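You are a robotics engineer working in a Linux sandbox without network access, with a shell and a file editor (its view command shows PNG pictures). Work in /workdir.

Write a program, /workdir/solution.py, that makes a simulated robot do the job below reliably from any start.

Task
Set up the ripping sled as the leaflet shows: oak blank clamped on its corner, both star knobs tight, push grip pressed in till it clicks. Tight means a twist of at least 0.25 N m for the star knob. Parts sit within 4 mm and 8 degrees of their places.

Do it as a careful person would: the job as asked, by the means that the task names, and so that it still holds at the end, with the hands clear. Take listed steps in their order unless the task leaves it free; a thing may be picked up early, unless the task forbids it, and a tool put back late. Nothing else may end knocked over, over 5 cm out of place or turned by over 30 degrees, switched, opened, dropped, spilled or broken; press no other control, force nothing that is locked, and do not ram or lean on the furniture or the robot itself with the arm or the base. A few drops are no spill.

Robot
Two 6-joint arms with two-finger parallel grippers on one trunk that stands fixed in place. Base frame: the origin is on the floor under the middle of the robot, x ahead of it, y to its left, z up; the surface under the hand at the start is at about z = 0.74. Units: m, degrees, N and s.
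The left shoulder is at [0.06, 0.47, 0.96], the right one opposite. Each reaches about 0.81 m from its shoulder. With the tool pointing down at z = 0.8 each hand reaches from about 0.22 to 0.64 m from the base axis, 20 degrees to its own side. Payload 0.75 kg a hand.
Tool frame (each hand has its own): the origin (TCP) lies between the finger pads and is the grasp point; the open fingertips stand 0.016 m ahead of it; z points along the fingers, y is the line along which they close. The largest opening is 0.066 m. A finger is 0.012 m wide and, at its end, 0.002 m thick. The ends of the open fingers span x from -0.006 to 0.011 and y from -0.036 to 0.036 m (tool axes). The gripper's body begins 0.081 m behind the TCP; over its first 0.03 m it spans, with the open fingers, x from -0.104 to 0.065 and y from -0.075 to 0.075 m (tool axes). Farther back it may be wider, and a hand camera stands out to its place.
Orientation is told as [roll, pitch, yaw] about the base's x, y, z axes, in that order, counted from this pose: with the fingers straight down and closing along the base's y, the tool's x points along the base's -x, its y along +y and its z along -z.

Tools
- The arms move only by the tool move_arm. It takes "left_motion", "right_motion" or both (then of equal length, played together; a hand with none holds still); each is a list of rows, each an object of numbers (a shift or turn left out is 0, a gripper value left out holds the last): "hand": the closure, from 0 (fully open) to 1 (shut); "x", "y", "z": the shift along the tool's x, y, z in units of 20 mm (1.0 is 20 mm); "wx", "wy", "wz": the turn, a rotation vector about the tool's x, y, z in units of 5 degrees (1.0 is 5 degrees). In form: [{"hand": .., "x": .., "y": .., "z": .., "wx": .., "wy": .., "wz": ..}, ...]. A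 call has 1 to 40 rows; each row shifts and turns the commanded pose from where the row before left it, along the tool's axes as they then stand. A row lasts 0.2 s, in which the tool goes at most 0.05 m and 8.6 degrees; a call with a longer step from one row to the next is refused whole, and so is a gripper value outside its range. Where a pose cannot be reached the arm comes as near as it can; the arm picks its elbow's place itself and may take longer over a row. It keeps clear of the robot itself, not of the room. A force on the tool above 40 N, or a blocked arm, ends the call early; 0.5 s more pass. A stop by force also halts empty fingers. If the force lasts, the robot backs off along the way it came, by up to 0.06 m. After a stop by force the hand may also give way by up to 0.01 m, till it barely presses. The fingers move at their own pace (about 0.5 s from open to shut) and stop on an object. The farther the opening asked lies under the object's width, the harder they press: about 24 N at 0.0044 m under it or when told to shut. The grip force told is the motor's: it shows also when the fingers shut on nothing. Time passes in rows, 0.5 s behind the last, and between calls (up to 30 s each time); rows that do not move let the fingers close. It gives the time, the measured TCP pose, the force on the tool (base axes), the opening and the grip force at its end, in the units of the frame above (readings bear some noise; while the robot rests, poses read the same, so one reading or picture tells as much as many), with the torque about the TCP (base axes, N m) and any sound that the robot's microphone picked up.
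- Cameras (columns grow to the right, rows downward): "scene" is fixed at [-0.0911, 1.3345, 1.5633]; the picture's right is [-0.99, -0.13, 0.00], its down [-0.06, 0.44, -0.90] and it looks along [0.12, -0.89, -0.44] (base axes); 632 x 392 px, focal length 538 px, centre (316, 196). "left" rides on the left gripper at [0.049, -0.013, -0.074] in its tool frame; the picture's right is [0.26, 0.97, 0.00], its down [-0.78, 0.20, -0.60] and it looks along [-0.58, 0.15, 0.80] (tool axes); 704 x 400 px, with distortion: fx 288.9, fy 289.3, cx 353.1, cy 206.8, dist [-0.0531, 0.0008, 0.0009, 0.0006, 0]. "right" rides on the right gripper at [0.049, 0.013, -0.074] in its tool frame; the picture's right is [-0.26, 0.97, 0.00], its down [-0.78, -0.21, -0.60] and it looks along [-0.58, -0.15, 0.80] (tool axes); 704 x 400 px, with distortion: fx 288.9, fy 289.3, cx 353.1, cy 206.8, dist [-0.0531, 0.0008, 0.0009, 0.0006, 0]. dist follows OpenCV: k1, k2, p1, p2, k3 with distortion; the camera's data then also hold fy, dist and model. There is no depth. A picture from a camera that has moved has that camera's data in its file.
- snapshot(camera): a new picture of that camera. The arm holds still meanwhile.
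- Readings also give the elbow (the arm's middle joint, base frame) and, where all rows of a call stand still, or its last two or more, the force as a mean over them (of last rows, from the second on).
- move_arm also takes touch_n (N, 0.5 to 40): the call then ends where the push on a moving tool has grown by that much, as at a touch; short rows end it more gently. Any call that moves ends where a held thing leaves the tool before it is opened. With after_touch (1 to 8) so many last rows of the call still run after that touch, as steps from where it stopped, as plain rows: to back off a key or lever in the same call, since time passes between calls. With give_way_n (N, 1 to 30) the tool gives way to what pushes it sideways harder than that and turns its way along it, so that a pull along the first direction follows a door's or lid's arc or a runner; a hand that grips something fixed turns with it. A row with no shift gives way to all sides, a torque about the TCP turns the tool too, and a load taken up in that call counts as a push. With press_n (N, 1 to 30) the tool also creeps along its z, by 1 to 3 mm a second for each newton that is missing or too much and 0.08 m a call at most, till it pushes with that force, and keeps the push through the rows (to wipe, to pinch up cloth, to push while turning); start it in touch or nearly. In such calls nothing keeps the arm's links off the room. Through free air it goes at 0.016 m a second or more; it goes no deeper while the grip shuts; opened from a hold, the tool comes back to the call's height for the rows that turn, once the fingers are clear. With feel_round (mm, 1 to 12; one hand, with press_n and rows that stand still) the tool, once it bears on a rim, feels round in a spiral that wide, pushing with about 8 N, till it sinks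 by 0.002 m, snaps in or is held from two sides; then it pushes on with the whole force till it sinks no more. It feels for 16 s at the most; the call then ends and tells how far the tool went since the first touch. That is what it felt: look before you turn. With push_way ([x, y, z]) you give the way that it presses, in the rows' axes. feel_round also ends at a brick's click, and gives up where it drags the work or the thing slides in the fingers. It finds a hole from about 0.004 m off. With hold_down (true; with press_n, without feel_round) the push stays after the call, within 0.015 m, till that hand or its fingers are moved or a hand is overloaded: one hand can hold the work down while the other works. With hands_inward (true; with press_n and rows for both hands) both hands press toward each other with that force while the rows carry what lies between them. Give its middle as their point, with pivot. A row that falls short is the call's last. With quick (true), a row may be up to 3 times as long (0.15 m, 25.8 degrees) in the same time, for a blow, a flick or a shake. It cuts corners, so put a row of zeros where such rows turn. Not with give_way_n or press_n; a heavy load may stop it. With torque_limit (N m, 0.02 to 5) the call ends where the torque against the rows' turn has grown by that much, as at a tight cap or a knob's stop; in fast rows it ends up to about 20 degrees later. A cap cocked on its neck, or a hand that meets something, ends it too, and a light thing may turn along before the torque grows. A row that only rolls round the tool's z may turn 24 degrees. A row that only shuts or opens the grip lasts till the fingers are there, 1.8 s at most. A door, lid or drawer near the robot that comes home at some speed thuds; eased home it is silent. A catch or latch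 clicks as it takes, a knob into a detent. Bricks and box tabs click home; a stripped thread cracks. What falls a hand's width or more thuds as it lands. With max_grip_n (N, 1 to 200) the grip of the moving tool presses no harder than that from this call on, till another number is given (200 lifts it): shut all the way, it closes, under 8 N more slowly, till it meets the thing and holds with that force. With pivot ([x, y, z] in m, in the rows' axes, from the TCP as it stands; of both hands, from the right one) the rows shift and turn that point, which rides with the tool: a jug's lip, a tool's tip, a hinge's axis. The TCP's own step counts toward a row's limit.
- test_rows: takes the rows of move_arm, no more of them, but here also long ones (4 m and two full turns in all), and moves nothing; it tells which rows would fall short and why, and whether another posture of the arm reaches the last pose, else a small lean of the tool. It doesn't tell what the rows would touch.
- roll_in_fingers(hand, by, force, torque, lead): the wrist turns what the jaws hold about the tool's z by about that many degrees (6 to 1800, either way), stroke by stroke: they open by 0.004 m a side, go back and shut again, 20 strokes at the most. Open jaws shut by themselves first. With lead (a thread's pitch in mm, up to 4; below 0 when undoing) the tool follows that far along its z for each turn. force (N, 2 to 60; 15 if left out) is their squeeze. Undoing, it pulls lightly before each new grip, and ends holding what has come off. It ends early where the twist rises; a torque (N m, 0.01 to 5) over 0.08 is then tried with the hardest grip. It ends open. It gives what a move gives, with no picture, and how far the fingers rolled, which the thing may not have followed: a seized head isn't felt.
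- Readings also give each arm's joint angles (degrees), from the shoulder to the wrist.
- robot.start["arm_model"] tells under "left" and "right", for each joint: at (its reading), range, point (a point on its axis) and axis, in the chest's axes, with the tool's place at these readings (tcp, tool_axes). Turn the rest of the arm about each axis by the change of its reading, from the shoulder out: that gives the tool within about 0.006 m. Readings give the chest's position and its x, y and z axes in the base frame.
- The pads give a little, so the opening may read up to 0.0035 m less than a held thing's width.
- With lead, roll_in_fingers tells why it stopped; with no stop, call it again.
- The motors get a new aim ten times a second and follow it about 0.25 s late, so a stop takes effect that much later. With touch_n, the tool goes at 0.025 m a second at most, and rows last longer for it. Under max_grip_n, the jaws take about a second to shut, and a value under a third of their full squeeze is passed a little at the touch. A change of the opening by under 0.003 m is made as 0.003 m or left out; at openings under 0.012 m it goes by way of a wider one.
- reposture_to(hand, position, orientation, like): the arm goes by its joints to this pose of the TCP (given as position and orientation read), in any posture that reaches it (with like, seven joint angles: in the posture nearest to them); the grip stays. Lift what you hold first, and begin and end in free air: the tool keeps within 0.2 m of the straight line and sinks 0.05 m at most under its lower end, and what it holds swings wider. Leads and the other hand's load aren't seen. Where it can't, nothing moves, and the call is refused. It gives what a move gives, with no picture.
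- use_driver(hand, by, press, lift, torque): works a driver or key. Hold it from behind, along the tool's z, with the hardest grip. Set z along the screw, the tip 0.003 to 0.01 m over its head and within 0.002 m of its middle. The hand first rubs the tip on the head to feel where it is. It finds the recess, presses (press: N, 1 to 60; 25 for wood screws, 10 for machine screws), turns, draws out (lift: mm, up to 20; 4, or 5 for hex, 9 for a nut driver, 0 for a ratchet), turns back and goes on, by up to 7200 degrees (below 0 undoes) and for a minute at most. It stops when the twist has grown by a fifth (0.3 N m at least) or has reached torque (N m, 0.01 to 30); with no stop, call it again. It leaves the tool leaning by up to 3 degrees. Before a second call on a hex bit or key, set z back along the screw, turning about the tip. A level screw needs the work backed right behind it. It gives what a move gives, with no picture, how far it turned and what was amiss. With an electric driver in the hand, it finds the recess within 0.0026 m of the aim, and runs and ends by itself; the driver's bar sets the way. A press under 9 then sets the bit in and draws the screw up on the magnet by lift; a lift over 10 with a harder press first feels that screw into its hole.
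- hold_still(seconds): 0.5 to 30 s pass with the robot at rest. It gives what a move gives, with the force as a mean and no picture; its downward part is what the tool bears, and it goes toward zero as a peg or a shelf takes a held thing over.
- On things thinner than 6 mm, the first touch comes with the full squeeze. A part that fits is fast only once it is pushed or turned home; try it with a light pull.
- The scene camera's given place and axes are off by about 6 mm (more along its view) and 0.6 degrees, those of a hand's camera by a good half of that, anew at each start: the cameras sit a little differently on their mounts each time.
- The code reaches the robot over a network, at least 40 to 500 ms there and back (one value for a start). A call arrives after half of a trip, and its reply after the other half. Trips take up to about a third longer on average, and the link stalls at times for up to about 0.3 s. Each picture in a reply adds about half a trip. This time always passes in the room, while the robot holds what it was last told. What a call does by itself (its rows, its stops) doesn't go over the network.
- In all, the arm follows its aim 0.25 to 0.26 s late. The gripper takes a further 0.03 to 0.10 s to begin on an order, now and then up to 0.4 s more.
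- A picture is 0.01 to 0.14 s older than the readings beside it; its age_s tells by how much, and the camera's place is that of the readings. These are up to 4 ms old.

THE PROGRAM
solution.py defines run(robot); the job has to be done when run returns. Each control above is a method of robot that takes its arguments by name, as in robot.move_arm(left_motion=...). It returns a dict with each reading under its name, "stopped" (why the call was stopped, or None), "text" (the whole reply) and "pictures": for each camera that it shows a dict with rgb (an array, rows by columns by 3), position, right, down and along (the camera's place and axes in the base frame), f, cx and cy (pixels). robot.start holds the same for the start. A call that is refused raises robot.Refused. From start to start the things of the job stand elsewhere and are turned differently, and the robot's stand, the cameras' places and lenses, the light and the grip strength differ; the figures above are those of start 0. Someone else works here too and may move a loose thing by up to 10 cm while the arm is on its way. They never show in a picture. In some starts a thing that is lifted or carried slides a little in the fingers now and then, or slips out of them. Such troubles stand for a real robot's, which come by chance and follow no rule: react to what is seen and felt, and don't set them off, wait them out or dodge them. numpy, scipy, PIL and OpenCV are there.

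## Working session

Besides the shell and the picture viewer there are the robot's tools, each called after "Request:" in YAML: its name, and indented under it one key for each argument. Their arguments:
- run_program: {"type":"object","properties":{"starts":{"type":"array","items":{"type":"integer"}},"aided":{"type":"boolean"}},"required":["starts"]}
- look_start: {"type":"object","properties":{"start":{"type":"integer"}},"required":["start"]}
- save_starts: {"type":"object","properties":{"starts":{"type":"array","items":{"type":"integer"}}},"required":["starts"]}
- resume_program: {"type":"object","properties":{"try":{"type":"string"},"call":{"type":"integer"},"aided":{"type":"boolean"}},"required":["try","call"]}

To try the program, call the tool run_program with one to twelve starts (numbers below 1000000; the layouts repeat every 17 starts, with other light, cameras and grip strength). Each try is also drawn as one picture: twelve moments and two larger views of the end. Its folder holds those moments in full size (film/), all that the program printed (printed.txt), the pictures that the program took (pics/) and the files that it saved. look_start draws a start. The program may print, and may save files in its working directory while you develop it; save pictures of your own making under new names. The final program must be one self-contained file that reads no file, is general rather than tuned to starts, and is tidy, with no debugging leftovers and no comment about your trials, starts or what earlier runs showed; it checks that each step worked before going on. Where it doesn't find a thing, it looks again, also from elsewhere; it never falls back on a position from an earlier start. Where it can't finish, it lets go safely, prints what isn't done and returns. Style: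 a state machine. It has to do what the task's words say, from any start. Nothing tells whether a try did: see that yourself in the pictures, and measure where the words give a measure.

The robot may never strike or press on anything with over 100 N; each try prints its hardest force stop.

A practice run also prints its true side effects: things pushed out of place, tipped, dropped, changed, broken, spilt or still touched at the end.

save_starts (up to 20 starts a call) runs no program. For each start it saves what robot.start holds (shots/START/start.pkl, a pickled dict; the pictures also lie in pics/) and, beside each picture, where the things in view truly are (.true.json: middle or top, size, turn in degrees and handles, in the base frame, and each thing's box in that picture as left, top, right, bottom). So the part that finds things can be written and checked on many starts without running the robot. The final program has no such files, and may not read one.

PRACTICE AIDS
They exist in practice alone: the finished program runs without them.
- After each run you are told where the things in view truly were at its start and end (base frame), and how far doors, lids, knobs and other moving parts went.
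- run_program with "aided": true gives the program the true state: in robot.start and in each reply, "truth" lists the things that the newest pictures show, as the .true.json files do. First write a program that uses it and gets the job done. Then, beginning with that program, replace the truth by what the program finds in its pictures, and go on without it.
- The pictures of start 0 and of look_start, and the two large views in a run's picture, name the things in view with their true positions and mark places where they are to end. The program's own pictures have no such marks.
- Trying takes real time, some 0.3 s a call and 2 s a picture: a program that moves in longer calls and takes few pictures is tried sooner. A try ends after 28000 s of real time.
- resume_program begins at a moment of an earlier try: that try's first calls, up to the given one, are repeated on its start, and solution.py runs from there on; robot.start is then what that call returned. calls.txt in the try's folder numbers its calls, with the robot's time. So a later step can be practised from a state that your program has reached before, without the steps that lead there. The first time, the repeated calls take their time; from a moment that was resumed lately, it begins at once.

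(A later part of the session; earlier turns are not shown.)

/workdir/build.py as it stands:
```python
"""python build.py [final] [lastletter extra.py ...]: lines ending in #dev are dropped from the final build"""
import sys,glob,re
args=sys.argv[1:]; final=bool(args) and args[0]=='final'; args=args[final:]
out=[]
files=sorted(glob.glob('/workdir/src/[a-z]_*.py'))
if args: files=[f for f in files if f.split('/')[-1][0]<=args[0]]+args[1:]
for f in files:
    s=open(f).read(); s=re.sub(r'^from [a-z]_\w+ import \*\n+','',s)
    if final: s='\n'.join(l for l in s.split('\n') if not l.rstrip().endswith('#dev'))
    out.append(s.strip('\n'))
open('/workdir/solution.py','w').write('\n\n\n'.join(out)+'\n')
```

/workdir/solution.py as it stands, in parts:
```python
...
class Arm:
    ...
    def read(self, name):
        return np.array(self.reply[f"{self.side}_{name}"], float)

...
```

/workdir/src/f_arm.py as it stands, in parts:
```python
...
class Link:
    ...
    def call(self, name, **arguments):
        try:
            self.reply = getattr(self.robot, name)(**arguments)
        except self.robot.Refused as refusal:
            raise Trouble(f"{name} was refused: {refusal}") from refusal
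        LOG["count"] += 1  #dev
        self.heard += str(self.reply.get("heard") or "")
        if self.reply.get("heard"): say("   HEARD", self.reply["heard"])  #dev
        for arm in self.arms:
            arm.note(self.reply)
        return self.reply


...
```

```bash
        """Lowers a held part till it is so high over its goal or bears on something; gives its height."""
        arm, level = thing.carrier, apply(goal, thing.kind.middle)[2]
        while thing.middle[2] > level + floor:
            before = thing.middle[2]
            arm.follow([shift(z=-min(4 * MM, before - level - floor + 2 * MM)) @ arm.pose()], 0.003)
            if thing.middle[2] > before - MM:
                arm.bear(4, thing.local[:3, 3])
            say("      lower", (thing.middle - apply(goal, thing.kind.middle)) / MM, arm.slack() / DEG)  #dev
            if thing.middle[2] > before - MM:
                break
        return thing.middle[2] - level

    def set_down(self, thing, hold, target):
        """Puts a held thing on the table."""
        arm = hold.arm
        arm.glide(shift(z=6 * MM) @ target @ inv(thing.local), 0.008)
        arm.settle(shift(z=4 * MM) @ target @ inv(thing.local), PAD, 2 * MM, 3 * MM, 3)
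        height = self.lower(thing, target, -3 * MM)
        say("   set down", gap(target, thing.pose) / U6)  #dev
        if height > 5 * MM:
            self.bare[footprints([thing], self.table, 0.01)] = False
            raise Trouble("the spot on the table isn't free")
        thing.place(shift(*(thing.middle - apply(target, thing.kind.middle))[:2]) @ target)
        self.withdraw(hold)

    def line_up(self, thing, hold, seated, height, aside):
        """Brings a held part just so high over its seat, which is given in the sled's frame; gives that in the room."""
        arm, goal = hold.arm, self.sled.pose @ seated
        for _ in range(3):
            arm.glide(shift(*aside, height + 4 * MM) @ goal @ inv(thing.local), 0.008)
            self.check_grip(thing, hold)
            sight = self.look(arm)
            self.behold(thing, sight)
            sled = self.fix(sight)
            goal = (self.sled.pose if sled is None else sled) @ seated
            if norm(gap(shift(*aside, height + 4 * MM) @ goal, thing.pose) / [1, 1, 2, 12, 12, 12]) < 6 * MM:
                break
        left = arm.settle(shift(*aside, height) @ goal @ inv(thing.local), thing.local[:3, 3], 0.5 * MM, 1.5 * MM)
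        say("   lined up", left / MM)  #dev
        return goal

    def insert(self, thing, hold, seat, seated, aside):
        """Puts a held part into its seat; tells whether it went far enough in to be let go."""
        arm, enough = hold.arm, min(seat.depth - 3.5 * MM, 6 * MM)
        goal = self.line_up(thing, hold, seated, seat.depth + 2.5 * MM, aside)
        height = self.lower(thing, goal, seat.ease - MM)
        if height > enough and thing.kind is not WASHER:
            arm.feel(8, 4 if thing.kind is BLANK else 3)
            self.gauge.loosen(3 * MM, DEG)
            say("   felt", (thing.middle - apply(goal, thing.kind.middle)) / MM)  #dev
            self.lower(thing, goal, seat.ease - MM)
        self.check_grip(thing, hold)
        self.behold(thing, self.look(arm))
        off = thing.middle - apply(goal, thing.kind.middle)
        say("   IN" if off[2] < enough else "   NOT IN", off / MM, gap(goal, thing.pose)[3:] / DEG)  #dev
        return off[2] < enough

    def push_home(self, thing, seat):
        """Presses on the top of a seated part with the shut fingertips till it clicks; tells whether it did."""
        self.remap(thing)
        top, pushes = apply(self.sled.pose @ seat.pose, [0, 0, thing.kind.cloud[:, 2].max()]), []
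        tips = mm((-1.3, 0, 16), (8.4, 0, 16))
        for arm, yaw, tilt in itertools.product(self.arms, circle(12), np.arange(-48, 49, 6) * DEG):
            turn = rot_z(heading(top - arm.shoulder) + yaw) @ rot_y(tilt) @ DOWN
            point = tips[(tips @ turn[2]).argmin()] if tilt else tips.mean(0)
            hold = Hold(arm, thing.kind, inv(thing.pose) @ frame(turn, top - turn @ point), 0.0, 0)
            hold.cost = strain(hold, self.space, thing.pose @ hold.grasp, 0.04) + 2 * abs(math.sin(yaw))
            pushes.append((hold, point))
        hold, point = min(pushes, key=lambda push: push[0].cost)
        if hold.cost == np.inf:
            raise Trouble(f"no hand can press on the {thing.kind.name}")
        arm = hold.arm
        self.use(arm)
        self.locate(thing, self.view(arm, thing, (thing.pose @ hold.grasp)[:3, :3]))
        tool = thing.pose @ hold.grasp
        self.travel(arm, arm.joints(shift(z=0.025) @ tool)[0], 0.0)
        arm.glide(shift(z=4 * MM) @ tool, 0.006)
        arm.settle(shift(z=3 * MM) @ tool, point, 0.8 * MM, 2 * MM)
        arm.glide(shift(z=-MM) @ tool, 0.003)
        self.link.heard = ""
        for force in (4, 8, 13, 18, 24, 30, 34):
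            arm.bear(force, point)
            off = apply(arm.pose(), point) - apply(tool, point)
            say("   push", force, off / MM, np.array(arm.readings["wrist_force"]))  #dev
            if self.link.heard or norm(off[:2]) > 7 * MM:
                break
        clicked = bool(self.link.heard)
        arm.sync()
        arm.glide(shift(z=0.03) @ arm.pose())
        self.gauge.loosen(2 * MM, DEG)
        return clicked

    def orbit(self, arm, point, angle, pace, force=0, **options):
        """Turns the hand clockwise round the upright through a point of it; gives how far it went before any stop."""
        done = 0.0
        while abs(angle - done) > 3 * DEG:
            step = float(np.clip(angle - done, -65 * DEG, 65 * DEG))
            start, axis = arm.pose(), shift(*apply(arm.pose(), point))
            poses = [axis @ frame(rot_z(-a)) @ inv(axis) @ start for a in np.linspace(0, step, 8)[1:]]
            stopped = arm.follow(poses, pace, force, **options)
            went = -rotvec(arm.pose()[:3, :3] @ start[:3, :3].T)[2]
            say("      orbit", went / DEG, (apply(arm.pose(), point) - axis[:3, 3]) / MM, arm.slack() / DEG, "twist", self.twist(arm), stopped and self.link.reply["stopped"][:90])  #dev
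            done += went
            if stopped or abs(went) < abs(step) / 2:
                break
        return done

    def twist(self, arm):
        """The torque against a clockwise turn, as the wrist's last joint feels it."""
        along = arm.chain(arm.q)[:3, 2]
        return float(np.array(arm.readings["ft_torque"]) @ along / along[2])

    def spot_knob(self, thing, sights, pose, rise):
        """Sets the pose of a knob on its stud by pictures, given about where it is and how sure its height is."""
        starts = [pose @ frame(rot_z(a)) for a in np.arange(0, 60, 15) * DEG]
        match = best(lay_over(KNOB, start, resting(KNOB, start, 2, 10, rise, 0.5), sights, bodies(self.things, thing),
                              (6, 4, 2, 1.2, 0.8)) for start in starts)
        say("   knob", match.score, match.count, gap(pose, match.pose)[:3] / MM)  #dev
        shown("knob", (KNOB, match.pose))  #dev
        if match.merit > 0.42:
            thing.place(frame(pose[:3, :3], match.pose[:3, 3]), self.gauge)
        return match.merit > 0.42

    def regrip(self, thing, hold, pose):
        """Takes a knob on its stud anew; gives the knob's axis as a point of the tool."""
        arm, tool = hold.arm, pose @ hold.grasp
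        thing.place(pose, self.gauge)
        back = rotvec(tool[:3, :3] @ arm.pose()[:3, :3].T)[2] % (2 * math.pi)
        axis = shift(*pose[:3, 3])
        off = gap(axis @ frame(rot_z(back)) @ inv(axis) @ arm.pose(), tool)
        if norm(off[:3]) < 6 * MM and norm(off[3:]) < 6 * DEG and back < 270 * DEG:
            arm.follow([axis @ frame(rot_z(a - back)) @ inv(axis) @ tool for a in np.linspace(0, back, 25)[1:]], 0.03)
        else:
            self.leave(arm)
            self.use(arm)
            self.fix(self.view(arm, thing, tool[:3, :3])[0], 21)
            self.approach(thing, hold, thing.pose @ hold.grasp)
        if not self.spot_knob(thing, [self.look(arm)], thing.pose, 0.8):
            raise Trouble("the star knob isn't to be seen on its stud")
        arm.settle(thing.pose @ hold.grasp, PAD, MM, 1.5 * MM, 4)
        self.grasp(thing, hold)
        return apply(inv(arm.pose()), apply(self.in_fingers(thing, hold), mm(0, 0, 18)))

    def leave(self, arm):
        """Lifts both hands clear of whatever they are close to."""
        self.remap()
        for arm in self.arms:
            if self.space.gripper(arm.pose(), arm.width) < 12 * MM:
                arm.glide(shift(z=0.035) @ arm.pose(), 0.01)
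EOF
cat > src/l_job.py <<'EOF'
from k_hands import *


# ---------------------------------------------------------------- the job

def pair(kind, x, y, z, depth, **more):
    return [Seat(kind, x, side * y, z, depth, **more) for side in (1, -1)]


def leaflet():
    """The leaflet's steps in their order, each with its seats."""
    return [pair(VEE, -32, 70, -8, 8), pair(STOP, -32, 129, -14, 14), [Seat(GRIP, 38, 0, -12.8, 13)],
            pair(POST, 44, 70, -13, 13), [Seat(BLANK, -32, 0, 29, 30, roll=45)], pair(BAR, 10, 70, 50, 26),
            pair(WASHER, 10, 70, 66, 10, ease=4), pair(KNOB, 10, 70, 68, 9, ease=7, sweep=4)]


# Where to aim beside a seat's middle, try after try, in millimetres.
ROSETTE = mm((0, 0), (0, 0), (1.5, 0), (-1.5, 0), (0, 1.5), (0, -1.5))


class Job:
    """The state machine. Each state is a method that gives the next one."""

    MOST_TROUBLES = 10
    MOST_STATES = 900

    def __init__(self, robot):
        self.rig, self.steps = Hands(robot), leaflet()
        self.foreman = Foreman(self.rig, self.steps)
        self.plan, self.seat, self.trouble, self.missed = Plan(), None, None, None
        self.troubles = self.doubts = self.tries = self.searches = 0

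    def run(self, state):
        for _ in range(self.MOST_STATES):
            say(state.__name__.upper(), "t", round(self.rig.link.reply["clock"]))  #dev
            keep(self, state)  #dev
            try:
                state = state()
            except Trouble as trouble:
                say("TROUBLE", trouble)  #dev
                self.trouble, self.troubles = trouble, self.troubles + 1
                state = self.recover if self.troubles <= self.MOST_TROUBLES else None
            if state is None:
                break
        self.finish()

    def open_seats(self):
        return next(filter(None, ([seat for seat in step if not seat.done] for step in self.steps)), [])

    def survey(self):
        """Finds the sled, sets the arms by it, and finds the parts and what else stands on the table."""
        sights = self.rig.calibrate()
        self.rig.take_stock(sights)
        self.rig.map_table(sights)
        return self.choose

    def choose(self):
        """Settles what is to be done next."""
        seats, foreman = self.open_seats(), self.foreman
        if not seats:
            return None
        self.seat, self.tries = next((seat for seat in seats if seat.thing), seats[0]), 0
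        if self.seat.thing:
            return self.click if self.seat.kind is GRIP else self.screw
        if self.missed or not foreman.loose(self.seat.kind):
            return self.seek
        self.plan = foreman.rescue() or foreman.deliver(seats) or foreman.unblock(self.seat.kind)
        if self.plan is None:
            self.plan = Plan()
            raise Lost(foreman.loose(self.seat.kind)[0])
        tell_plan(self.plan)  #dev
        return self.fetch

    def seek(self):
        """Looks for a part that is missing."""
        kind, spot = self.missed or (self.seat.kind, None)
        self.missed, self.searches = None, self.searches + 1
        if not self.rig.seek(kind, spot, self.searches - 1):
            raise Trouble(f"a {kind.name} isn't to be found")
        return self.choose

    def fetch(self):
        """Takes the part up."""
        plan = self.plan
        self.foreman.shunned.append(plan.thing.pose @ plan.hold.grasp)
        if self.rig.take(plan.thing, plan.hold, self.doubts > 1):
            self.doubts = 0
            return self.carry
        self.foreman.shunned.pop()
        self.doubts += 1
        return self.choose

    def carry(self):
        """Brings the part over its goal; plans anew if it has slid in the fingers or the sled has moved."""
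        rig, plan = self.rig, self.plan
        thing, hold, sled = plan.thing, plan.hold, rig.sled.pose
        sight = rig.hover(thing, hold, shift(z=plan.seat.depth if plan.seat else 0) @ plan.target)
        if plan.seat:
            if rig.fix(sight, 21) is None and self.tries:
                rig.regain(hold.arm)
            plan.target = rig.sled.pose @ inv(sled) @ plan.target
        slid = gap(hold.shut, inv(thing.local))
        if norm(slid[3:]) > 7 * DEG or norm(slid[:3]) > 5 * MM or norm(gap(sled, rig.sled.pose)[:2]) > 8 * MM:
            hold.grasp = hold.shut = inv(thing.local)
            hold.cost = 0.0
            seats = next(step for step in self.steps if step[0].kind is thing.kind)
            planner = self.foreman.planner(thing)
            other = planner.way([hold], plan.seat) if plan.seat else planner.indirect([hold], seats[0])
            if other.hold:
                self.plan = other
                tell_plan(self.plan)  #dev
                return self.carry
        return self.insert if plan.seat else self.set_down

    def set_down(self):
        """Puts the part on the table, to be taken anew."""
        self.rig.set_down(self.plan.thing, self.plan.hold, self.plan.target)
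        return self.choose

    def insert(self):
        """Puts the part into its seat and lets go of it."""
        rig, plan = self.rig, self.plan
        thing, hold, self.seat = plan.thing, plan.hold, plan.seat
        self.seated, aside = inv(rig.sled.pose) @ plan.target, ROSETTE[self.tries % len(ROSETTE)]
        self.tries, rig.link.heard = self.tries + 1, ""
        if thing.kind is KNOB:
            rig.lower(thing, rig.line_up(thing, hold, self.seated, plan.seat.depth + 2.5 * MM, aside), 2 * MM)
            return self.thread
        if not rig.insert(thing, hold, plan.seat, self.seated, aside) and not rig.link.heard:
            if self.tries > len(ROSETTE):
                raise Trouble(f"the {thing.kind.name} doesn't go in")
            hold.arm.sync()
            hold.arm.glide(shift(z=0.02) @ hold.arm.pose(), 0.008)
            plan.target = rig.sled.pose @ self.seated
            return self.carry
        thing.place(thing.pose, rig.gauge)
        rig.withdraw(hold)
        return self.check

    def check(self):
        """Looks whether the part sits in its seat; if it doesn't, it counts as loose again."""
        rig, plan = self.rig, self.plan
        clicked = plan.thing.kind is GRIP and bool(rig.link.heard)
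        if not rig.is_seated(plan.hold.arm, plan.thing, self.seated) and not clicked:
            raise Trouble(f"the {plan.thing.kind.name} isn't in its seat")
        self.seat.thing = plan.thing
        return self.click if plan.thing.kind is GRIP and not clicked else self.tick

    def tick(self):
        """Ticks the seat off."""
        say("DONE", self.seat.kind.name)  #dev
        self.seat.done, self.foreman.shunned = True, []
        self.troubles = self.searches = 0
        return self.choose

    def click(self):
        """Presses the push grip in till it clicks."""
        if not self.rig.push_home(self.seat.thing, self.seat):
            raise Trouble("the push grip hasn't clicked")
        return self.tick

    def thread(self):
        """Starts the knob on its thread, with a light push."""
        rig, plan = self.rig, self.plan
        thing, hold = plan.thing, plan.hold
        point = apply(thing.local, mm(0, 0, 18))
        hold.arm.bear(3, point)
        self.turned = rig.orbit(hold.arm, point, 60 * DEG, 0.01, 3)
        thing.place(thing.pose, rig.gauge)
        self.seat.thing, self.stroke = thing, None
        rig.withdraw(hold)
        return self.screw

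    def screw(self):
        """Gives the knob one stroke."""
        rig, seat = self.rig, self.seat
        if self.stroke is None:
            self.stroke = self.foreman.planner(seat.thing).stroke(seat)
            say("STROKE", self.stroke[0].arm.side, self.stroke[1] / DEG, float(self.stroke[0].cost), "tilt", math.degrees(math.acos(-self.stroke[0].grasp[2, 2])))  #dev
        hold, angle = self.stroke
        height = max(seat.ease - PITCH * self.turned / (2 * math.pi), 0)
        pose = rig.sled.pose @ seat.pose
        point = rig.regrip(seat.thing, hold, frame(pose[:3, :3], [*seat.thing.pose[:2, 3], pose[2, 3] + height]))
        hold.arm.bear(2, point)
        went = rig.orbit(hold.arm, point, angle, 0.02, 2, torque_limit=0.2)
        self.turned += went
        say("   turned", self.turned / DEG)  #dev
        rig.release(hold)
        if self.turned > 10 * 2 * math.pi:
            return None
        return self.tighten if went < angle - 4 * DEG else self.screw

    def tighten(self):
        """Turns the knob on till it is tight."""
        rig, seat = self.rig, self.seat
        hold, angle = self.stroke
        point = rig.regrip(seat.thing, hold, seat.thing.pose)
        hold.arm.bear(8, point)
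        twists = []
        for _ in range(14):
            self.turned += rig.orbit(hold.arm, point, 3.5 * DEG, 0.005, 8)
            twists.append(rig.twist(hold.arm))
            if min(twists[-3:]) > 0.6:
                break
        rig.release(hold)
        if max(twists) < 0.4:
            return self.screw
        rig.leave(hold.arm)
        sights = rig.view(hold.arm, seat.thing, hold.arm.pose()[:3, :3])
        rig.fix(sights[0], 21)
        rig.spot_knob(seat.thing, sights, rig.sled.pose @ seat.pose, 3)
        return self.tick

    def recover(self):
        """Gets the hands free after a trouble, and forgets a thing that was lost."""
        rig, trouble = self.rig, self.trouble
        if rig.sled is None or len(rig.things) == 1:
            return self.survey
        lost = trouble.thing if isinstance(trouble, Lost) else None
        for arm in rig.arms:
            arm.sync()
            load = rig.load(arm)
            if load and (load is lost or arm.width < 4 * MM):
                lost = load
            elif load:
                arm.glide(shift(z=0.03) @ arm.pose(), 0.008)
                self.plan.hold.grasp, self.plan.hold.cost = inv(load.local), 0.0
                plan = self.foreman.planner(load).indirect([self.plan.hold], self.seat if self.seat.kind is load.kind else
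                                                           next(step[0] for step in self.steps if step[0].kind is load.kind))
                self.plan, self.tries = plan if plan.hold else self.plan, 0
                return self.carry
            elif arm.hand > 0.9 and arm.width > 4 * MM:
                arm.grip(min(arm.width + 12 * MM, OPEN))
        if lost in rig.things:
            self.missed = lost.kind, lost.middle
            rig.things.remove(lost)
            for step in self.steps:
                for seat in step:
                    seat.thing = None if seat.thing is lost else seat.thing
        rig.leave(None)
        return self.choose

    def finish(self):
        """Lets go of all, takes the hands away, and tells what isn't done."""
        rig = self.rig
        try:
            for arm in rig.arms:
                if rig.load(arm):
                    rig.lower(rig.load(arm), shift(z=rig.table), 0)
                    rig.load(arm).place(rig.load(arm).pose)
                if arm.hand > 0.9:
                    arm.grip(min(arm.width + 12 * MM, OPEN))
            rig.leave(None)
            for arm in rig.arms:
                rig.park(arm)
        except Trouble as trouble:
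            print("The hands couldn't be taken away:", trouble)
        undone = [seat.kind.name for step in self.steps for seat in step if not seat.done]
        print(f"Not done: {', '.join(undone)} ({self.trouble})" if undone else "The sled is set up.")


def run(robot):
    return debug(robot)  #dev
    job = Job(robot)
    job.run(job.survey)
EOF
python - <<'EOF'
def sub(path, old, new, count=1):
    s=open(path).read(); assert s.count(old)>=1, (path, old); open(path,'w').write(s.replace(old,new,count))
sub('src/h_find.py','''class Thing:''','''def best(matches):
    return max(matches, key=lambda match: match.merit, default=NO_MATCH)


class Thing:''')
sub('src/h_find.py','''    return max((fit([(sight.view, sight.camera, others)], SLED.shape, pose, cov, (8, 5, 3, 2, 1.2, 0.8, 0.8), pose @ motion)
                for motion in peaks(scores, motions, 4, reach / 5 * MM)), key=lambda match: match.merit, default=NO_MATCH)''','''    return best(fit([(sight.view, sight.camera, others)], SLED.shape, pose, cov, (8, 5, 3, 2, 1.2, 0.8, 0.8), pose @ motion)
                for motion in peaks(scores, motions, 4, reach / 5 * MM))''')
sub('src/h_find.py','''    return max((roam(sight, seed @ frame(rot_z(turn)) @ SLED.rests[0], cov, []) for seed in seeds for turn in circle(2)),
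               key=lambda match: match.merit, default=NO_MATCH)''','''    return best(roam(sight, seed @ frame(rot_z(turn)) @ SLED.rests[0], cov, []) for seed in seeds for turn in circle(2))''')
sub('src/h_find.py','''    steps, heights = np.linspace(-reach, reach, 15), (-20, 0, 20) if cov[2, 2] > (3 * MM) ** 2 else (0,)
    motions = np.array([frame(rot_z(a * DEG), mm(x, y, z)) for a in steps[3:-3] / 2 for x in steps for y in steps for z in heights])''','''    steps, heights = np.linspace(-reach, reach, 15), (-20, 0, 20) if cov[2, 2] > (3 * MM) ** 2 else (0,)
    motions = np.array([frame(rot_z(a * DEG), mm(x, y, z))
                        for a in range(-12, 13, 3) for x in steps for y in steps for z in heights])''')
sub('src/f_arm.py','''    def loosen(self, metres, angle):''','''    def move(self, pose):
        """The sled has been moved to this pose on the table."""
        self.set(np.r_[self.state[:-6], self.state[-6:] + gap(self.sled, pose) * [1, 1, 0, 0, 0, 1]])
        self.loosen(5 * MM, 2 * DEG)

    def loosen(self, metres, angle):''')
s=open('src/z_dev.py').read()
s=s.replace('''def debug(robot):''','''def tell_plan(plan):  #dev
    tilt = lambda T: round(math.degrees(math.acos(min(1, -T[2, 2]))))  #dev
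    say("PLAN", plan.thing.kind.name, plan.thing.middle / MM, plan.hold.arm.side, "tilt", tilt(plan.thing.pose @ plan.hold.grasp), ">" if plan.seat else "~", tilt(plan.target @ plan.hold.grasp), "pad", apply(plan.hold.grasp, PAD) / MM, "cost", float(plan.cost), "to", plan.target[:3, 3] / MM)  #dev
def debug(robot):''')
s=s.replace('round(max(a.reply["clock"] for a in job.rig.arms))','round(job.rig.link.reply["clock"])')
s=s.replace('''        if o is LOG["robot"]: return "robot"''','''        if isinstance(o, dict) and "pictures" in o: return "reply"  #dev
        if o is LOG["robot"]: return "robot"''')
s=s.replace('''LOG["robot"] = robot; t0''','''LOG["robot"], LOG["reply"] = robot, robot.start; t0''')
s=s.replace('del LOG["robot"];','del LOG["robot"], LOG["reply"];')
s=s.replace('''("TROUBLE", "CRASH", "END", "SKIP", "BAD"))))''','''("TROUBLE", "END", "NOT IN", "REFUSED")) ) + "".join(line[-700:] for line in LOG["text"] if "CRASH" in line))''')
open('src/z_dev.py','w').write(s)
EOF
cat > t3.py <<'EOF'
from dev import *
import f_arm
from l_job import *
K={k.name:k for k in KINDS+[SLED]}
class R:
    def __init__(s,n): s.start=pickle.load(open(f'shots/{n}/start.pkl','rb'))
tl=lambda T:round(math.degrees(math.acos(min(1,-T[2,2]))))
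for n in map(int,sys.argv[1:]):
    W=pickle.load(open(f'v/world{n}.pkl','rb')); job=Job(R(n)); rig=job.rig; rig.things=things=[Thing(K[k],p) for k,p in W['things']]; rig.sled=things[0]
    rig.clutter=W['H']*~(footprints(things,.74,.012)&(W['H']<.03)); fp=footprints(things,.74,.008); hull=np.zeros(fp.shape,np.uint8); cv2.fillConvexPoly(hull,cv2.convexHull(np.argwhere(fp)[:,::-1].astype(np.int32)),1)
    rig.bare=(W['bare']|footprints(things[1:],.74,.012))&(cv2.dilate(hull,np.ones((13,13)))>0); t0=time.time(); txt=''; F=job.foreman
    for it in range(40):
        seats=job.open_seats()
        if not seats: break
        if not F.loose(seats[0].kind): txt+=' none'; seats[0].done=True; continue
        p=F.rescue(); tag='!' if p else ''
        p=p or F.deliver(seats)
        if not p: p=F.unblock(seats[0].kind); tag='U'
        if not p:
            txt+=' NOPLAN-'+seats[0].kind.name[-4:]; t=F.loose(seats[0].kind)[0]; t.place(rig.sled.pose@seats[0].pose); seats[0].thing=t; seats[0].done=True; continue
        txt+=f" {tag}{p.thing.kind.name.split()[-1][:2]}:{p.hold.arm.side[0].upper()}{tl(p.thing.pose@p.hold.grasp)}{'>' if p.seat else '~'}{tl(p.target@p.hold.grasp)}({p.cost:.0f})"
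        p.thing.place(p.target)
        if p.seat:
            p.seat.thing=p.thing; p.seat.done=True
            if p.seat.kind is KNOB:
                h,a=F.planner(p.thing).stroke(p.seat); txt+=f"[{h.arm.side[0]}{tl(h.grasp)}x{a/DEG:.0f}({h.cost:.0f})]"
    print(n,f'{time.time()-t0:.0f}s',txt,flush=True)
EOF
ls v/world*; (./py t3.py 0 1 2 3 4 5 > v/t3a.txt 2>&1 & ./py t3.py 6 7 8 9 10 11 > v/t3b.txt 2>&1; wait); cat v/t3a.txt v/t3b.txt
```

```text
v/world0.pkl
v/world1.pkl
v/world10.pkl
v/world11.pkl
v/world2.pkl
v/world3.pkl
v/world4.pkl
v/world5.pkl
v/world6.pkl
v/world7.pkl
v/world8.pkl
v/world9.pkl
0 20s  bl:L0>0(0) bl:L6~6(4) bl:R0>0(0) st:L0>0(0) st:R12>12(0) gr:R20~13(7) gr:R41>42(4) po:R0>0(0) po:R30>30(2) bl:R1>45(2) ba:L6>6(1) ba:L18~18(9) ba:R0>0(1) wa:R2>0(0) wa:R22>24(2) kn:R0>0(0)[r0x240(2)] kn:R30>30(2)[l12x150(3)]
1 25s  !kn:R43~43(11) bl:L0>0(0) bl:L30>30(4) st:L0>0(0) st:L54~54(10) st:R0>0(0) gr:R37>48(5) po:R18>18(1) po:R24~24(8) po:L12>12(0) bl:R0>45(2) ba:L6>6(1) ba:L36~36(14) ba:R12>12(2) wa:R10>12(0) wa:R40>42(5) kn:L6>6(0)[l12x150(3)] kn:R18>18(1)[r30x120(5)]
2 14s  bl:R0>0(0) bl:R12>12(1) st:L0>0(0) st:R6>6(0) gr:R34>48(4) po:R0>0(0) po:R6>6(0) bl:R0>45(2) ba:L36>36(6) ba:L0~0(4) ba:R0>0(1) wa:R0>0(0) wa:R5>6(0) kn:R0>0(0)[r0x240(2)] kn:R6>6(0)[r0x240(2)]
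3 19s  bl:L24>24(4) bl:L0~0(3) bl:R6>6(1) st:L12>12(0) st:R36>36(3) gr:R33~11(11) gr:R29>54(4) po:R12>12(0) po:R42>42(3) bl:R0>45(2) ba:L36>36(5) ba:L18~18(10) ba:R6>6(1) wa:R6>6(0) wa:R29>30(2) kn:R12>12(0)[r24x150(4)] kn:R36>36(3)[l48x90(8)]
4 27s  bl:L0>0(0) bl:L30>30(4) st:L0>0(0) st:L43~42(6) st:R0>0(0) gr:R35>48(4) po:R18>18(1) po:L54>54(11) bl:R0>45(2) ba:L6>6(2) ba:L0~0(6) ba:R18>18(2) wa:R11>12(0) wa:R41>42(5) kn:R18>18(1)[r30x120(5)] kn:L42>42(8)[l12x150(3)]
5 16s  bl:L18>18(2) bl:L0~0(4) bl:R18>18(2) st:L0>0(0) st:L24~24(4) st:R18>18(1) gr:R43>48(10) po:R0>0(0) po:R30>30(2) bl:R0>45(2) ba:L30>30(3) ba:L6~6(5) ba:R0>0(1) wa:R2>0(0) wa:R22>24(1) kn:R0>0(0)[r0x240(2)] kn:R24>24(2)[r30x90(6)]
6 31s  bl:L0>0(0) bl:L0>0(0) st:L0>0(0) st:L30>30(2) gr:R14~1(8) gr:L35>48(4) po:L18>18(1) po:R48>48(5) bl:L0>45(2) ba:L12>12(1) ba:L24>24(9) wa:L31>30(3) wa:R29>30(3) kn:L24>24(1)[l0x240(2)] kn:R42>42(4)[l24x120(4)]
7 16s  bl:L0>0(1) bl:L24~24(4) bl:R0>0(0) st:L0>0(0) st:L18~18(3) st:R0>0(0) gr:R29>54(5) po:R36>36(3) po:R42>42(5) bl:L0>45(2) ba:L12>12(2) ba:L18~18(7) ba:R6>6(1) wa:R6>6(0) wa:R28>30(3) kn:R6>6(0)[r12x150(3)] kn:R36>36(4)[l30x120(5)]
8 36s  bl:L0>0(0) bl:L30>30(4) st:L0>0(0) st:L6~6(3) st:R0>0(0) gr:R48>48(5) po:R18>18(1) po:R18~18(8) po:L12>12(0) bl:L0>45(2) ba:L6>6(1) NOPLAN- bar wa:R12>12(0) wa:R41>42(5) kn:R18>18(1)[r30x120(5)] none
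9 14s  bl:L18>18(2) bl:L0~0(3) bl:R12>12(1) st:R0>0(0) st:L42>42(6) gr:R40>42(4) po:R0>0(0) po:R24>24(2) bl:R1>45(2) ba:L30>30(5) ba:L0~0(5) ba:R6>6(1) wa:R2>0(0) wa:R22>24(1) kn:R0>0(0)[r0x240(2)] kn:R24>24(2)[r30x90(6)]
10 22s  bl:L0>0(0) bl:L30>30(4) st:L0>0(0) st:L24~24(4) st:R0>0(0) gr:R7~7(6) gr:R41>42(4) po:R18>18(1) po:R48~48(13) po:L12>12(0) bl:L0>45(2) ba:L6>6(1) ba:L12~12(7) ba:R12>12(2) wa:R11>12(0) wa:R12>42(8) kn:R18>18(1)[r30x120(5)] kn:L48>48(6)[l12x150(3)]
11 18s  bl:R12>12(1) bl:L36>36(5) st:L12>12(0) st:R24>24(2) gr:R2~1(6) gr:R41>42(4) po:R0>0(0) po:R18>18(1) bl:R1>45(2) ba:L0~0(5) ba:R0>0(1) ba:L36~36(16) ba:R12>12(2) wa:R1>0(0) wa:R10>12(0) kn:R0>0(0)[r0x240(2)] kn:R12>12(1)[r24x120(4)]
```

```bash
cd /workdir && python build.py && python -m pyflakes solution.py 2>&1 | head
```

```text
python3.13: No module named pyflakes
```

Request:
run_program:
  starts: [2,7,9]

```text
start 2: the program crashed; ended at 112 s after 60 calls; force stops 0; side effects: none; picture: runs/019_start2/film.png
truly, at the start (base frame, m): vee block middle [0.552, -0.109, 0.755], turned -2.0 degrees; end stop middle [0.286, 0.077, 0.766], turned -140.0 degrees; heel post middle [0.43, -0.476, 0.777], turned 90.0 degrees; clamp bar middle [0.618, 0.087, 0.748], turned -117.0 degrees; vee block middle [0.291, -0.006, 0.755], turned 143.0 degrees; end stop middle [0.336, 0.156, 0.766], turned 13.0 degrees; heel post middle [0.626, -0.368, 0.777], turned 177.0 degrees; clamp bar middle [0.296, 0.252, 0.748], turned 97.0 degrees; short oak blank middle [0.29, -0.179, 0.755], turned -89.0 degrees; star knob middle [0.54, -0.326, 0.751], turned -52.0 degrees; star knob middle [0.587, -0.23, 0.751], turned 0.0 degrees; push grip middle [0.409, -0.33, 0.755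], turned -173.0 degrees; ripping sled middle [0.442, -0.125, 0.79], turned -90.0 degrees; rubber ring middle [0.488, 0.282, 0.744], turned -90.0 degrees; leaflet middle [0.816, -0.238, 0.873], turned -95.0 degrees
truly, at the end (base frame, m): vee block middle [0.552, -0.109, 0.755], turned -2.0 degrees; end stop middle [0.286, 0.077, 0.766], turned -140.0 degrees; heel post middle [0.43, -0.476, 0.777], turned 90.0 degrees; clamp bar middle [0.618, 0.087, 0.748], turned -117.0 degrees; vee block middle [0.291, -0.006, 0.755], turned 143.0 degrees; end stop middle [0.336, 0.156, 0.766], turned 13.0 degrees; heel post middle [0.626, -0.368, 0.777], turned 177.0 degrees; clamp bar middle [0.296, 0.252, 0.748], turned 97.0 degrees; short oak blank middle [0.29, -0.179, 0.755], turned -89.0 degrees; star knob middle [0.54, -0.326, 0.751], turned -52.0 degrees; star knob middle [0.587, -0.23, 0.751], turned 0.0 degrees; push grip middle [0.409, -0.33, 0.755], turned -173.0 degrees; ripping sled middle [0.442, -0.125, 0.79], turned -90.0 degrees; leaflet middle [0.816, -0.238, 0.873], turned -95.0 degrees; rubber ring middle [0.488, 0.418, 0.744], turned -90.0 degrees; rubber ring middle [0.488, 0.35, 0.744], turned -90.0 degrees
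Traceback (most recent call last):
  File "solution.py", line 2398, in run
    return debug(robot)  #dev
  File "solution.py", line 2440, in debug
    say("END cpu", round(time.process_time() - t0), "t", round(job.rig.link.reply["clock"]))  #dev
                                                               ~~~~~~~~~~~~~~~~~~^^^^^^^^^
KeyError: 'clock'

start 7: the program crashed; ended at 102 s after 60 calls; force stops 0; side effects: none; picture: runs/019_start7/film.png
truly, at the start (base frame, m): vee block middle [0.563, 0.169, 0.755], turned 105.0 degrees; end stop middle [0.489, 0.151, 0.766], turned 89.0 degrees; heel post middle [0.68, -0.137, 0.777], turned 50.0 degrees; clamp bar middle [0.632, 0.201, 0.748], turned 11.0 degrees; washer middle [0.322, -0.31, 0.753], turned -90.0 degrees; vee block middle [0.365, 0.269, 0.755], turned 70.0 degrees; end stop middle [0.427, 0.177, 0.766], turned -26.0 degrees; heel post middle [0.623, -0.026, 0.777], turned 104.0 degrees; clamp bar middle [0.539, 0.277, 0.748], turned 128.0 degrees; washer middle [0.374, -0.308, 0.753], turned -93.0 degrees; short oak blank middle [0.332, 0.059, 0.755], turned -73.0 degrees; star knob middle [0.595, -0.245, 0.751], turned -164.0 degrees; star knob middle [0.357, -0.23, 0.751], turned -121.0 degrees; push grip middle [0.661, -0.333, 0.755], turned -36.0 degrees; ripping sled middle [0.492, -0.025, 0.79], turned -90.0 degrees; rubber ring middle [0.538, 0.382, 0.744], turned -90.0 degrees
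truly, at the end (base frame, m): vee block middle [0.563, 0.169, 0.755], turned 105.0 degrees; end stop middle [0.489, 0.151, 0.766], turned 89.0 degrees; heel post middle [0.68, -0.137, 0.777], turned 50.0 degrees; clamp bar middle [0.632, 0.201, 0.748], turned 11.0 degrees; vee block middle [0.365, 0.269, 0.755], turned 70.0 degrees; heel post middle [0.623, -0.026, 0.777], turned 104.0 degrees; clamp bar middle [0.539, 0.277, 0.748], turned 128.0 degrees; short oak blank middle [0.332, 0.059, 0.755], turned -73.0 degrees; star knob middle [0.595, -0.245, 0.751], turned -164.0 degrees; star knob middle [0.357, -0.23, 0.751], turned -121.0 degrees; push grip middle [0.661, -0.333, 0.755], turned -36.0 degrees; ripping sled middle [0.492, -0.025, 0.79], turned -90.0 degrees; leaflet middle [0.86, -0.136, 0.873], turned -93.0 degrees
Traceback (most recent call last):
  File "solution.py", line 2398, in run
    return debug(robot)  #dev
  File "solution.py", line 2440, in debug
    say("END cpu", round(time.process_time() - t0), "t", round(job.rig.link.reply["clock"]))  #dev
                                                               ~~~~~~~~~~~~~~~~~~^^^^^^^^^
KeyError: 'clock'

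start 9: the program crashed; ended at 127 s after 60 calls; force stops 0; side effects: none; picture: runs/019_start9/film.png
truly, at the start (base frame, m): vee block middle [0.354, 0.341, 0.755], turned -141.0 degrees; end stop middle [0.627, 0.013, 0.766], turned -126.0 degrees; heel post middle [0.637, -0.292, 0.777], turned 83.0 degrees; clamp bar middle [0.511, 0.136, 0.748], turned -98.0 degrees; washer middle [0.329, -0.359, 0.753], turned -94.0 degrees; vee block middle [0.34, 0.227, 0.755], turned -64.0 degrees; end stop middle [0.368, -0.013, 0.766], turned 136.0 degrees; heel post middle [0.583, -0.286, 0.777], turned -115.0 degrees; clamp bar middle [0.532, 0.218, 0.748], turned 98.0 degrees; washer middle [0.376, -0.357, 0.753], turned -92.0 degrees; short oak blank middle [0.336, -0.189, 0.755], turned 73.0 degrees; star knob middle [0.433, -0.283, 0.751], turned -151.0 degrees; star knob middle [0.633, -0.217, 0.751], turned 1.0 degrees; push grip middle [0.649, -0.125, 0.755], turned 70.0 degrees; ripping sled middle [0.492, -0.075, 0.79], turned -90.0 degrees; rubber ring middle [0.538, 0.332, 0.744], turned -90.0 degrees
truly, at the end (base frame, m): vee block middle [0.354, 0.341, 0.755], turned -141.0 degrees; end stop middle [0.627, 0.013, 0.766], turned -126.0 degrees; heel post middle [0.637, -0.292, 0.777], turned 83.0 degrees; clamp bar middle [0.511, 0.136, 0.748], turned -98.0 degrees; vee block middle [0.34, 0.227, 0.755], turned -64.0 degrees; end stop middle [0.368, -0.013, 0.766], turned 136.0 degrees; heel post middle [0.583, -0.286, 0.777], turned -115.0 degrees; clamp bar middle [0.532, 0.218, 0.748], turned 98.0 degrees; short oak blank middle [0.336, -0.189, 0.755], turned 73.0 degrees; star knob middle [0.433, -0.283, 0.751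], turned -151.0 degrees; star knob middle [0.633, -0.217, 0.751], turned 1.0 degrees; push grip middle [0.649, -0.125, 0.755], turned 70.0 degrees; ripping sled middle [0.492, -0.075, 0.79], turned -90.0 degrees; leaflet middle [0.873, -0.113, 0.873], turned -108.0 degrees; rubber ring middle [0.538, 0.468, 0.744], turned -90.0 degrees; rubber ring middle [0.538, 0.4, 0.744], turned -90.0 degrees
Traceback (most recent call last):
  File "solution.py", line 2398, in run
    return debug(robot)  #dev
  File "solution.py", line 2440, in debug
    say("END cpu", round(time.process_time() - t0), "t", round(job.rig.link.reply["clock"]))  #dev
                                                               ~~~~~~~~~~~~~~~~~~^^^^^^^^^
KeyError: 'clock'
```

```bash
cd /workdir && sed -i 's/round(self.rig.link.reply\["clock"\])/round(LOG.get("clock", 0))/' src/l_job.py && sed -i 's/round(job.rig.link.reply\["clock"\])/round(LOG.get("clock", 0))/' src/z_dev.py && sed -i 's/^        LOG\["count"\] += 1  #dev/        LOG["count"] += 1; LOG["clock"] = self.reply.get("clock", LOG.get("clock", 0))  #dev/' src/f_arm.py && python build.py && cat > lint.py <<'EOF'
"""crude check: undefined global names and unused top-level names/methods in solution.py"""
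import ast,builtins,re,sys,symtable
s=open('/workdir/solution.py').read(); t=symtable.symtable(s,'s','exec'); top={x.get_name() for x in t.get_symbols() if x.is_assigned() or x.is_imported() or x.is_namespace()}
def walk(t):
    for x in t.get_symbols():
        if x.is_global() and x.is_referenced() and x.get_name() not in top and not hasattr(builtins,x.get_name()): print('undefined',x.get_name(),'in',t.get_name())
    for c in t.get_children(): walk(c)
walk(t)
tree=ast.parse(s); defs={n.name for n in ast.walk(tree) if isinstance(n,(ast.FunctionDef,ast.ClassDef))}|top
print('unused',[d for d in defs if len(re.findall(r'\b'+d+r'\b',s))<2])
stored={n.attr for n in ast.walk(tree) if isinstance(n,ast.Attribute) and isinstance(n.ctx,ast.Store)}|defs
print('unknown attrs',sorted({n.attr for n in ast.walk(tree) if isinstance(n,ast.Attribute) and isinstance(n.value,(ast.Name,ast.Attribute)) and getattr(n.value,'id',getattr(n.value,'attr','')) in('self','arm','rig','thing','hold','plan','seat','kind','sight','gauge','link','foreman','planner','space') and n.attr not in stored}))
print('long lines',[i+1 for i,l in enumerate(s.split('\n')) if len(l)>130 and not l.endswith('#dev')])
EOF
python lint.py
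```

```text
unused ['wrap', 'persistent_load', 'rebuild', 'os', 'persistent_id', 'rays']
unknown attrs ['BINS', 'CELL', 'FAR', 'LAYER', 'LIFT', 'MOST_STATES', 'MOST_TROUBLES', 'SCATTER', 'X']
long lines [607]
```

Request:
run_program:
  starts: [2,7,9]

```text
start 2: the program ran to its end; ended at 1442 s after 791 calls; force stops 0; side effects: none; picture: runs/020_start2/film.png
truly, at the start (base frame, m): vee block middle [0.552, -0.109, 0.755], turned -2.0 degrees; end stop middle [0.286, 0.077, 0.766], turned -140.0 degrees; heel post middle [0.43, -0.476, 0.777], turned 90.0 degrees; clamp bar middle [0.618, 0.087, 0.748], turned -117.0 degrees; vee block middle [0.291, -0.006, 0.755], turned 143.0 degrees; end stop middle [0.336, 0.156, 0.766], turned 13.0 degrees; heel post middle [0.626, -0.368, 0.777], turned 177.0 degrees; clamp bar middle [0.296, 0.252, 0.748], turned 97.0 degrees; short oak blank middle [0.29, -0.179, 0.755], turned -89.0 degrees; star knob middle [0.54, -0.326, 0.751], turned -52.0 degrees; star knob middle [0.587, -0.23, 0.751], turned 0.0 degrees; push grip middle [0.409, -0.33, 0.755], turned -173.0 degrees; ripping sled middle [0.442, -0.125, 0.79], turned -90.0 degrees; rubber ring middle [0.488, 0.282, 0.744], turned -90.0 degrees; leaflet middle [0.816, -0.238, 0.873], turned -95.0 degrees
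truly, at the end (base frame, m): vee block middle [0.407, -0.056, 0.768], turned 90.0 degrees; end stop middle [0.408, -0.254, 0.773], turned 90.0 degrees; heel post middle [0.483, -0.195, 0.785], turned 165.0 degrees; clamp bar middle [0.445, -0.055, 0.818], turned -90.0 degrees; vee block middle [0.407, -0.195, 0.768], turned -90.0 degrees; end stop middle [0.407, 0.004, 0.773], turned 90.0 degrees; heel post middle [0.483, -0.056, 0.785], turned -123.0 degrees; clamp bar middle [0.445, -0.196, 0.818], turned -90.0 degrees; washer middle [0.449, -0.196, 0.827], turned -111.0 degrees; short oak blank middle [0.407, -0.126, 0.79], turned 90.0 degrees; star knob middle [0.45, -0.195, 0.84], turned -159.0 degrees; star knob middle [0.45, -0.055, 0.84], turned -106.0 degrees; push grip middle [0.478, -0.125, 0.787], turned 175.0 degrees; rubber ring middle [0.488, 0.418, 0.744], turned -90.0 degrees; rubber ring middle [0.488, 0.35, 0.744], turned -90.0 degrees; rubber ring middle [0.552, 0.35, 0.744], turned -90.0 degrees
The sled is set up.
[63] TROUBLE the vee block isn't where it was
[791] END cpu 88 t 1442

start 7: the program ran to its end; ended at 1473 s after 932 calls; force stops 0; side effects: none; picture: runs/020_start7/film.png
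truly, at the start (base frame, m): vee block middle [0.563, 0.169, 0.755], turned 105.0 degrees; end stop middle [0.489, 0.151, 0.766], turned 89.0 degrees; heel post middle [0.68, -0.137, 0.777], turned 50.0 degrees; clamp bar middle [0.632, 0.201, 0.748], turned 11.0 degrees; washer middle [0.322, -0.31, 0.753], turned -90.0 degrees; vee block middle [0.365, 0.269, 0.755], turned 70.0 degrees; end stop middle [0.427, 0.177, 0.766], turned -26.0 degrees; heel post middle [0.623, -0.026, 0.777], turned 104.0 degrees; clamp bar middle [0.539, 0.277, 0.748], turned 128.0 degrees; washer middle [0.374, -0.308, 0.753], turned -93.0 degrees; short oak blank middle [0.332, 0.059, 0.755], turned -73.0 degrees; star knob middle [0.595, -0.245, 0.751], turned -164.0 degrees; star knob middle [0.357, -0.23, 0.751], turned -121.0 degrees; push grip middle [0.661, -0.333, 0.755], turned -36.0 degrees; ripping sled middle [0.492, -0.025, 0.79], turned -90.0 degrees; rubber ring middle [0.538, 0.382, 0.744], turned -90.0 degrees
truly, at the end (base frame, m): end stop middle [0.46, 0.104, 0.773], turned 90.0 degrees; heel post middle [0.535, -0.095, 0.785], turned 34.0 degrees; clamp bar middle [0.632, 0.201, 0.748], turned 11.0 degrees; vee block middle [0.462, 0.045, 0.772], turned -91.0 degrees; end stop middle [0.46, -0.154, 0.773], turned -90.0 degrees; heel post middle [0.536, 0.045, 0.785], turned 59.0 degrees; clamp bar middle [0.539, 0.277, 0.748], turned 128.0 degrees; washer middle [0.374, -0.308, 0.753], turned -93.0 degrees; short oak blank middle [0.458, -0.024, 0.794], turned -91.0 degrees; star knob middle [0.595, -0.245, 0.751], turned -164.0 degrees; star knob middle [0.357, -0.23, 0.751], turned -121.0 degrees; push grip middle [0.53, -0.025, 0.787], turned 139.0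 degrees; rubber ring middle [0.538, 0.45, 0.744], turned -90.0 degrees; rubber ring middle [0.538, 0.518, 0.744], turned -90.0 degrees; rubber ring middle [0.538, 0.382, 0.744], turned -90.0 degrees; rubber ring middle [0.602, 0.45, 0.744], turned -90.0 degrees
Not done: blank, clamp bar, clamp bar, washer, washer, star knob, star knob (the blank isn't in its seat)
[126] TROUBLE the vee block isn't where it was
[163]    NOT IN [-10.6   0.    7.6] [ 0.9 44.7  1.7]
[175] TROUBLE move_arm was refused: row 1 steps farther than a row can; nothing moved
[263] TROUBLE the spot on the table isn't free
[333]    NOT IN [-3.2  1.6 12.8] [-0.7 -0.6 -0.2]
[474] TROUBLE the blank isn't where it was
[524] TROUBLE the blank isn't in its seat
[560] TROUBLE the blank isn't in its seat
[612] TROUBLE the blank isn't in its seat
[657] TROUBLE the blank isn't in its seat
[698] TROUBLE the blank isn't in its seat
[756] TROUBLE the blank isn't in its seat
[800] TROUBLE the blank isn't in its seat
[844] TROUBLE the blank isn't where it was
[892] TROUBLE the blank isn't in its seat
[930] TROUBLE the blank isn't in its seat
[931] END cpu 118 t 1473

start 9: the program ran to its end; ended at 1974 s after 1015 calls; force stops 0; side effects: none; picture: runs/020_start9/film.png
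truly, at the start (base frame, m): vee block middle [0.354, 0.341, 0.755], turned -141.0 degrees; end stop middle [0.627, 0.013, 0.766], turned -126.0 degrees; heel post middle [0.637, -0.292, 0.777], turned 83.0 degrees; clamp bar middle [0.511, 0.136, 0.748], turned -98.0 degrees; washer middle [0.329, -0.359, 0.753], turned -94.0 degrees; vee block middle [0.34, 0.227, 0.755], turned -64.0 degrees; end stop middle [0.368, -0.013, 0.766], turned 136.0 degrees; heel post middle [0.583, -0.286, 0.777], turned -115.0 degrees; clamp bar middle [0.532, 0.218, 0.748], turned 98.0 degrees; washer middle [0.376, -0.357, 0.753], turned -92.0 degrees; short oak blank middle [0.336, -0.189, 0.755], turned 73.0 degrees; star knob middle [0.433, -0.283, 0.751], turned -151.0 degrees; star knob middle [0.633, -0.217, 0.751], turned 1.0 degrees; push grip middle [0.649, -0.125, 0.755], turned 70.0 degrees; ripping sled middle [0.492, -0.075, 0.79], turned -90.0 degrees; rubber ring middle [0.538, 0.332, 0.744], turned -90.0 degrees
truly, at the end (base frame, m): vee block middle [0.458, -0.148, 0.768], turned -90.0 degrees; end stop middle [0.458, 0.051, 0.773], turned -90.0 degrees; heel post middle [0.534, -0.008, 0.785], turned 8.0 degrees; clamp bar middle [0.496, -0.007, 0.818], turned -90.0 degrees; washer middle [0.499, -0.148, 0.827], turned 115.0 degrees; vee block middle [0.458, -0.008, 0.768], turned 90.0 degrees; end stop middle [0.459, -0.206, 0.773], turned 90.0 degrees; heel post middle [0.534, -0.147, 0.785], turned -25.0 degrees; clamp bar middle [0.496, -0.148, 0.818], turned -90.0 degrees; washer middle [0.5, -0.008, 0.827], turned 128.0 degrees; short oak blank middle [0.458, -0.077, 0.79], turned -90.0 degrees; star knob middle [0.5, -0.147, 0.84], turned 138.0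 degrees; star knob middle [0.699, 0.0, 0.751], turned 134.0 degrees; push grip middle [0.528, -0.077, 0.787], turned -169.0 degrees; rubber ring middle [0.538, 0.468, 0.744], turned -90.0 degrees; rubber ring middle [0.538, 0.4, 0.744], turned -90.0 degrees
Not done: star knob (the star knob isn't to be seen on its stud)
[371] TROUBLE the blank isn't in its seat
[408]    NOT IN [ 4.8 -0.4 11.6] [5.4 1.9 4.5]
[446] TROUBLE the blank isn't where it was
[497] TROUBLE the blank isn't in its seat
[540] TROUBLE the blank isn't in its seat
[923] TROUBLE the star knob isn't to be seen on its stud
[932] TROUBLE the star knob isn't to be seen on its stud
[942] TROUBLE the star knob isn't to be seen on its stud
[951] TROUBLE the star knob isn't to be seen on its stud
[955] TROUBLE the star knob isn't to be seen on its stud
[964] TROUBLE the star knob isn't to be seen on its stud
[974] TROUBLE the star knob isn't to be seen on its stud
[984] TROUBLE the star knob isn't to be seen on its stud
[994] TROUBLE the star knob isn't to be seen on its stud
[1004] TROUBLE the star knob isn't to be seen on its stud
[1014] TROUBLE the star knob isn't to be seen on its stud
[1015] END cpu 108 t 1973
```

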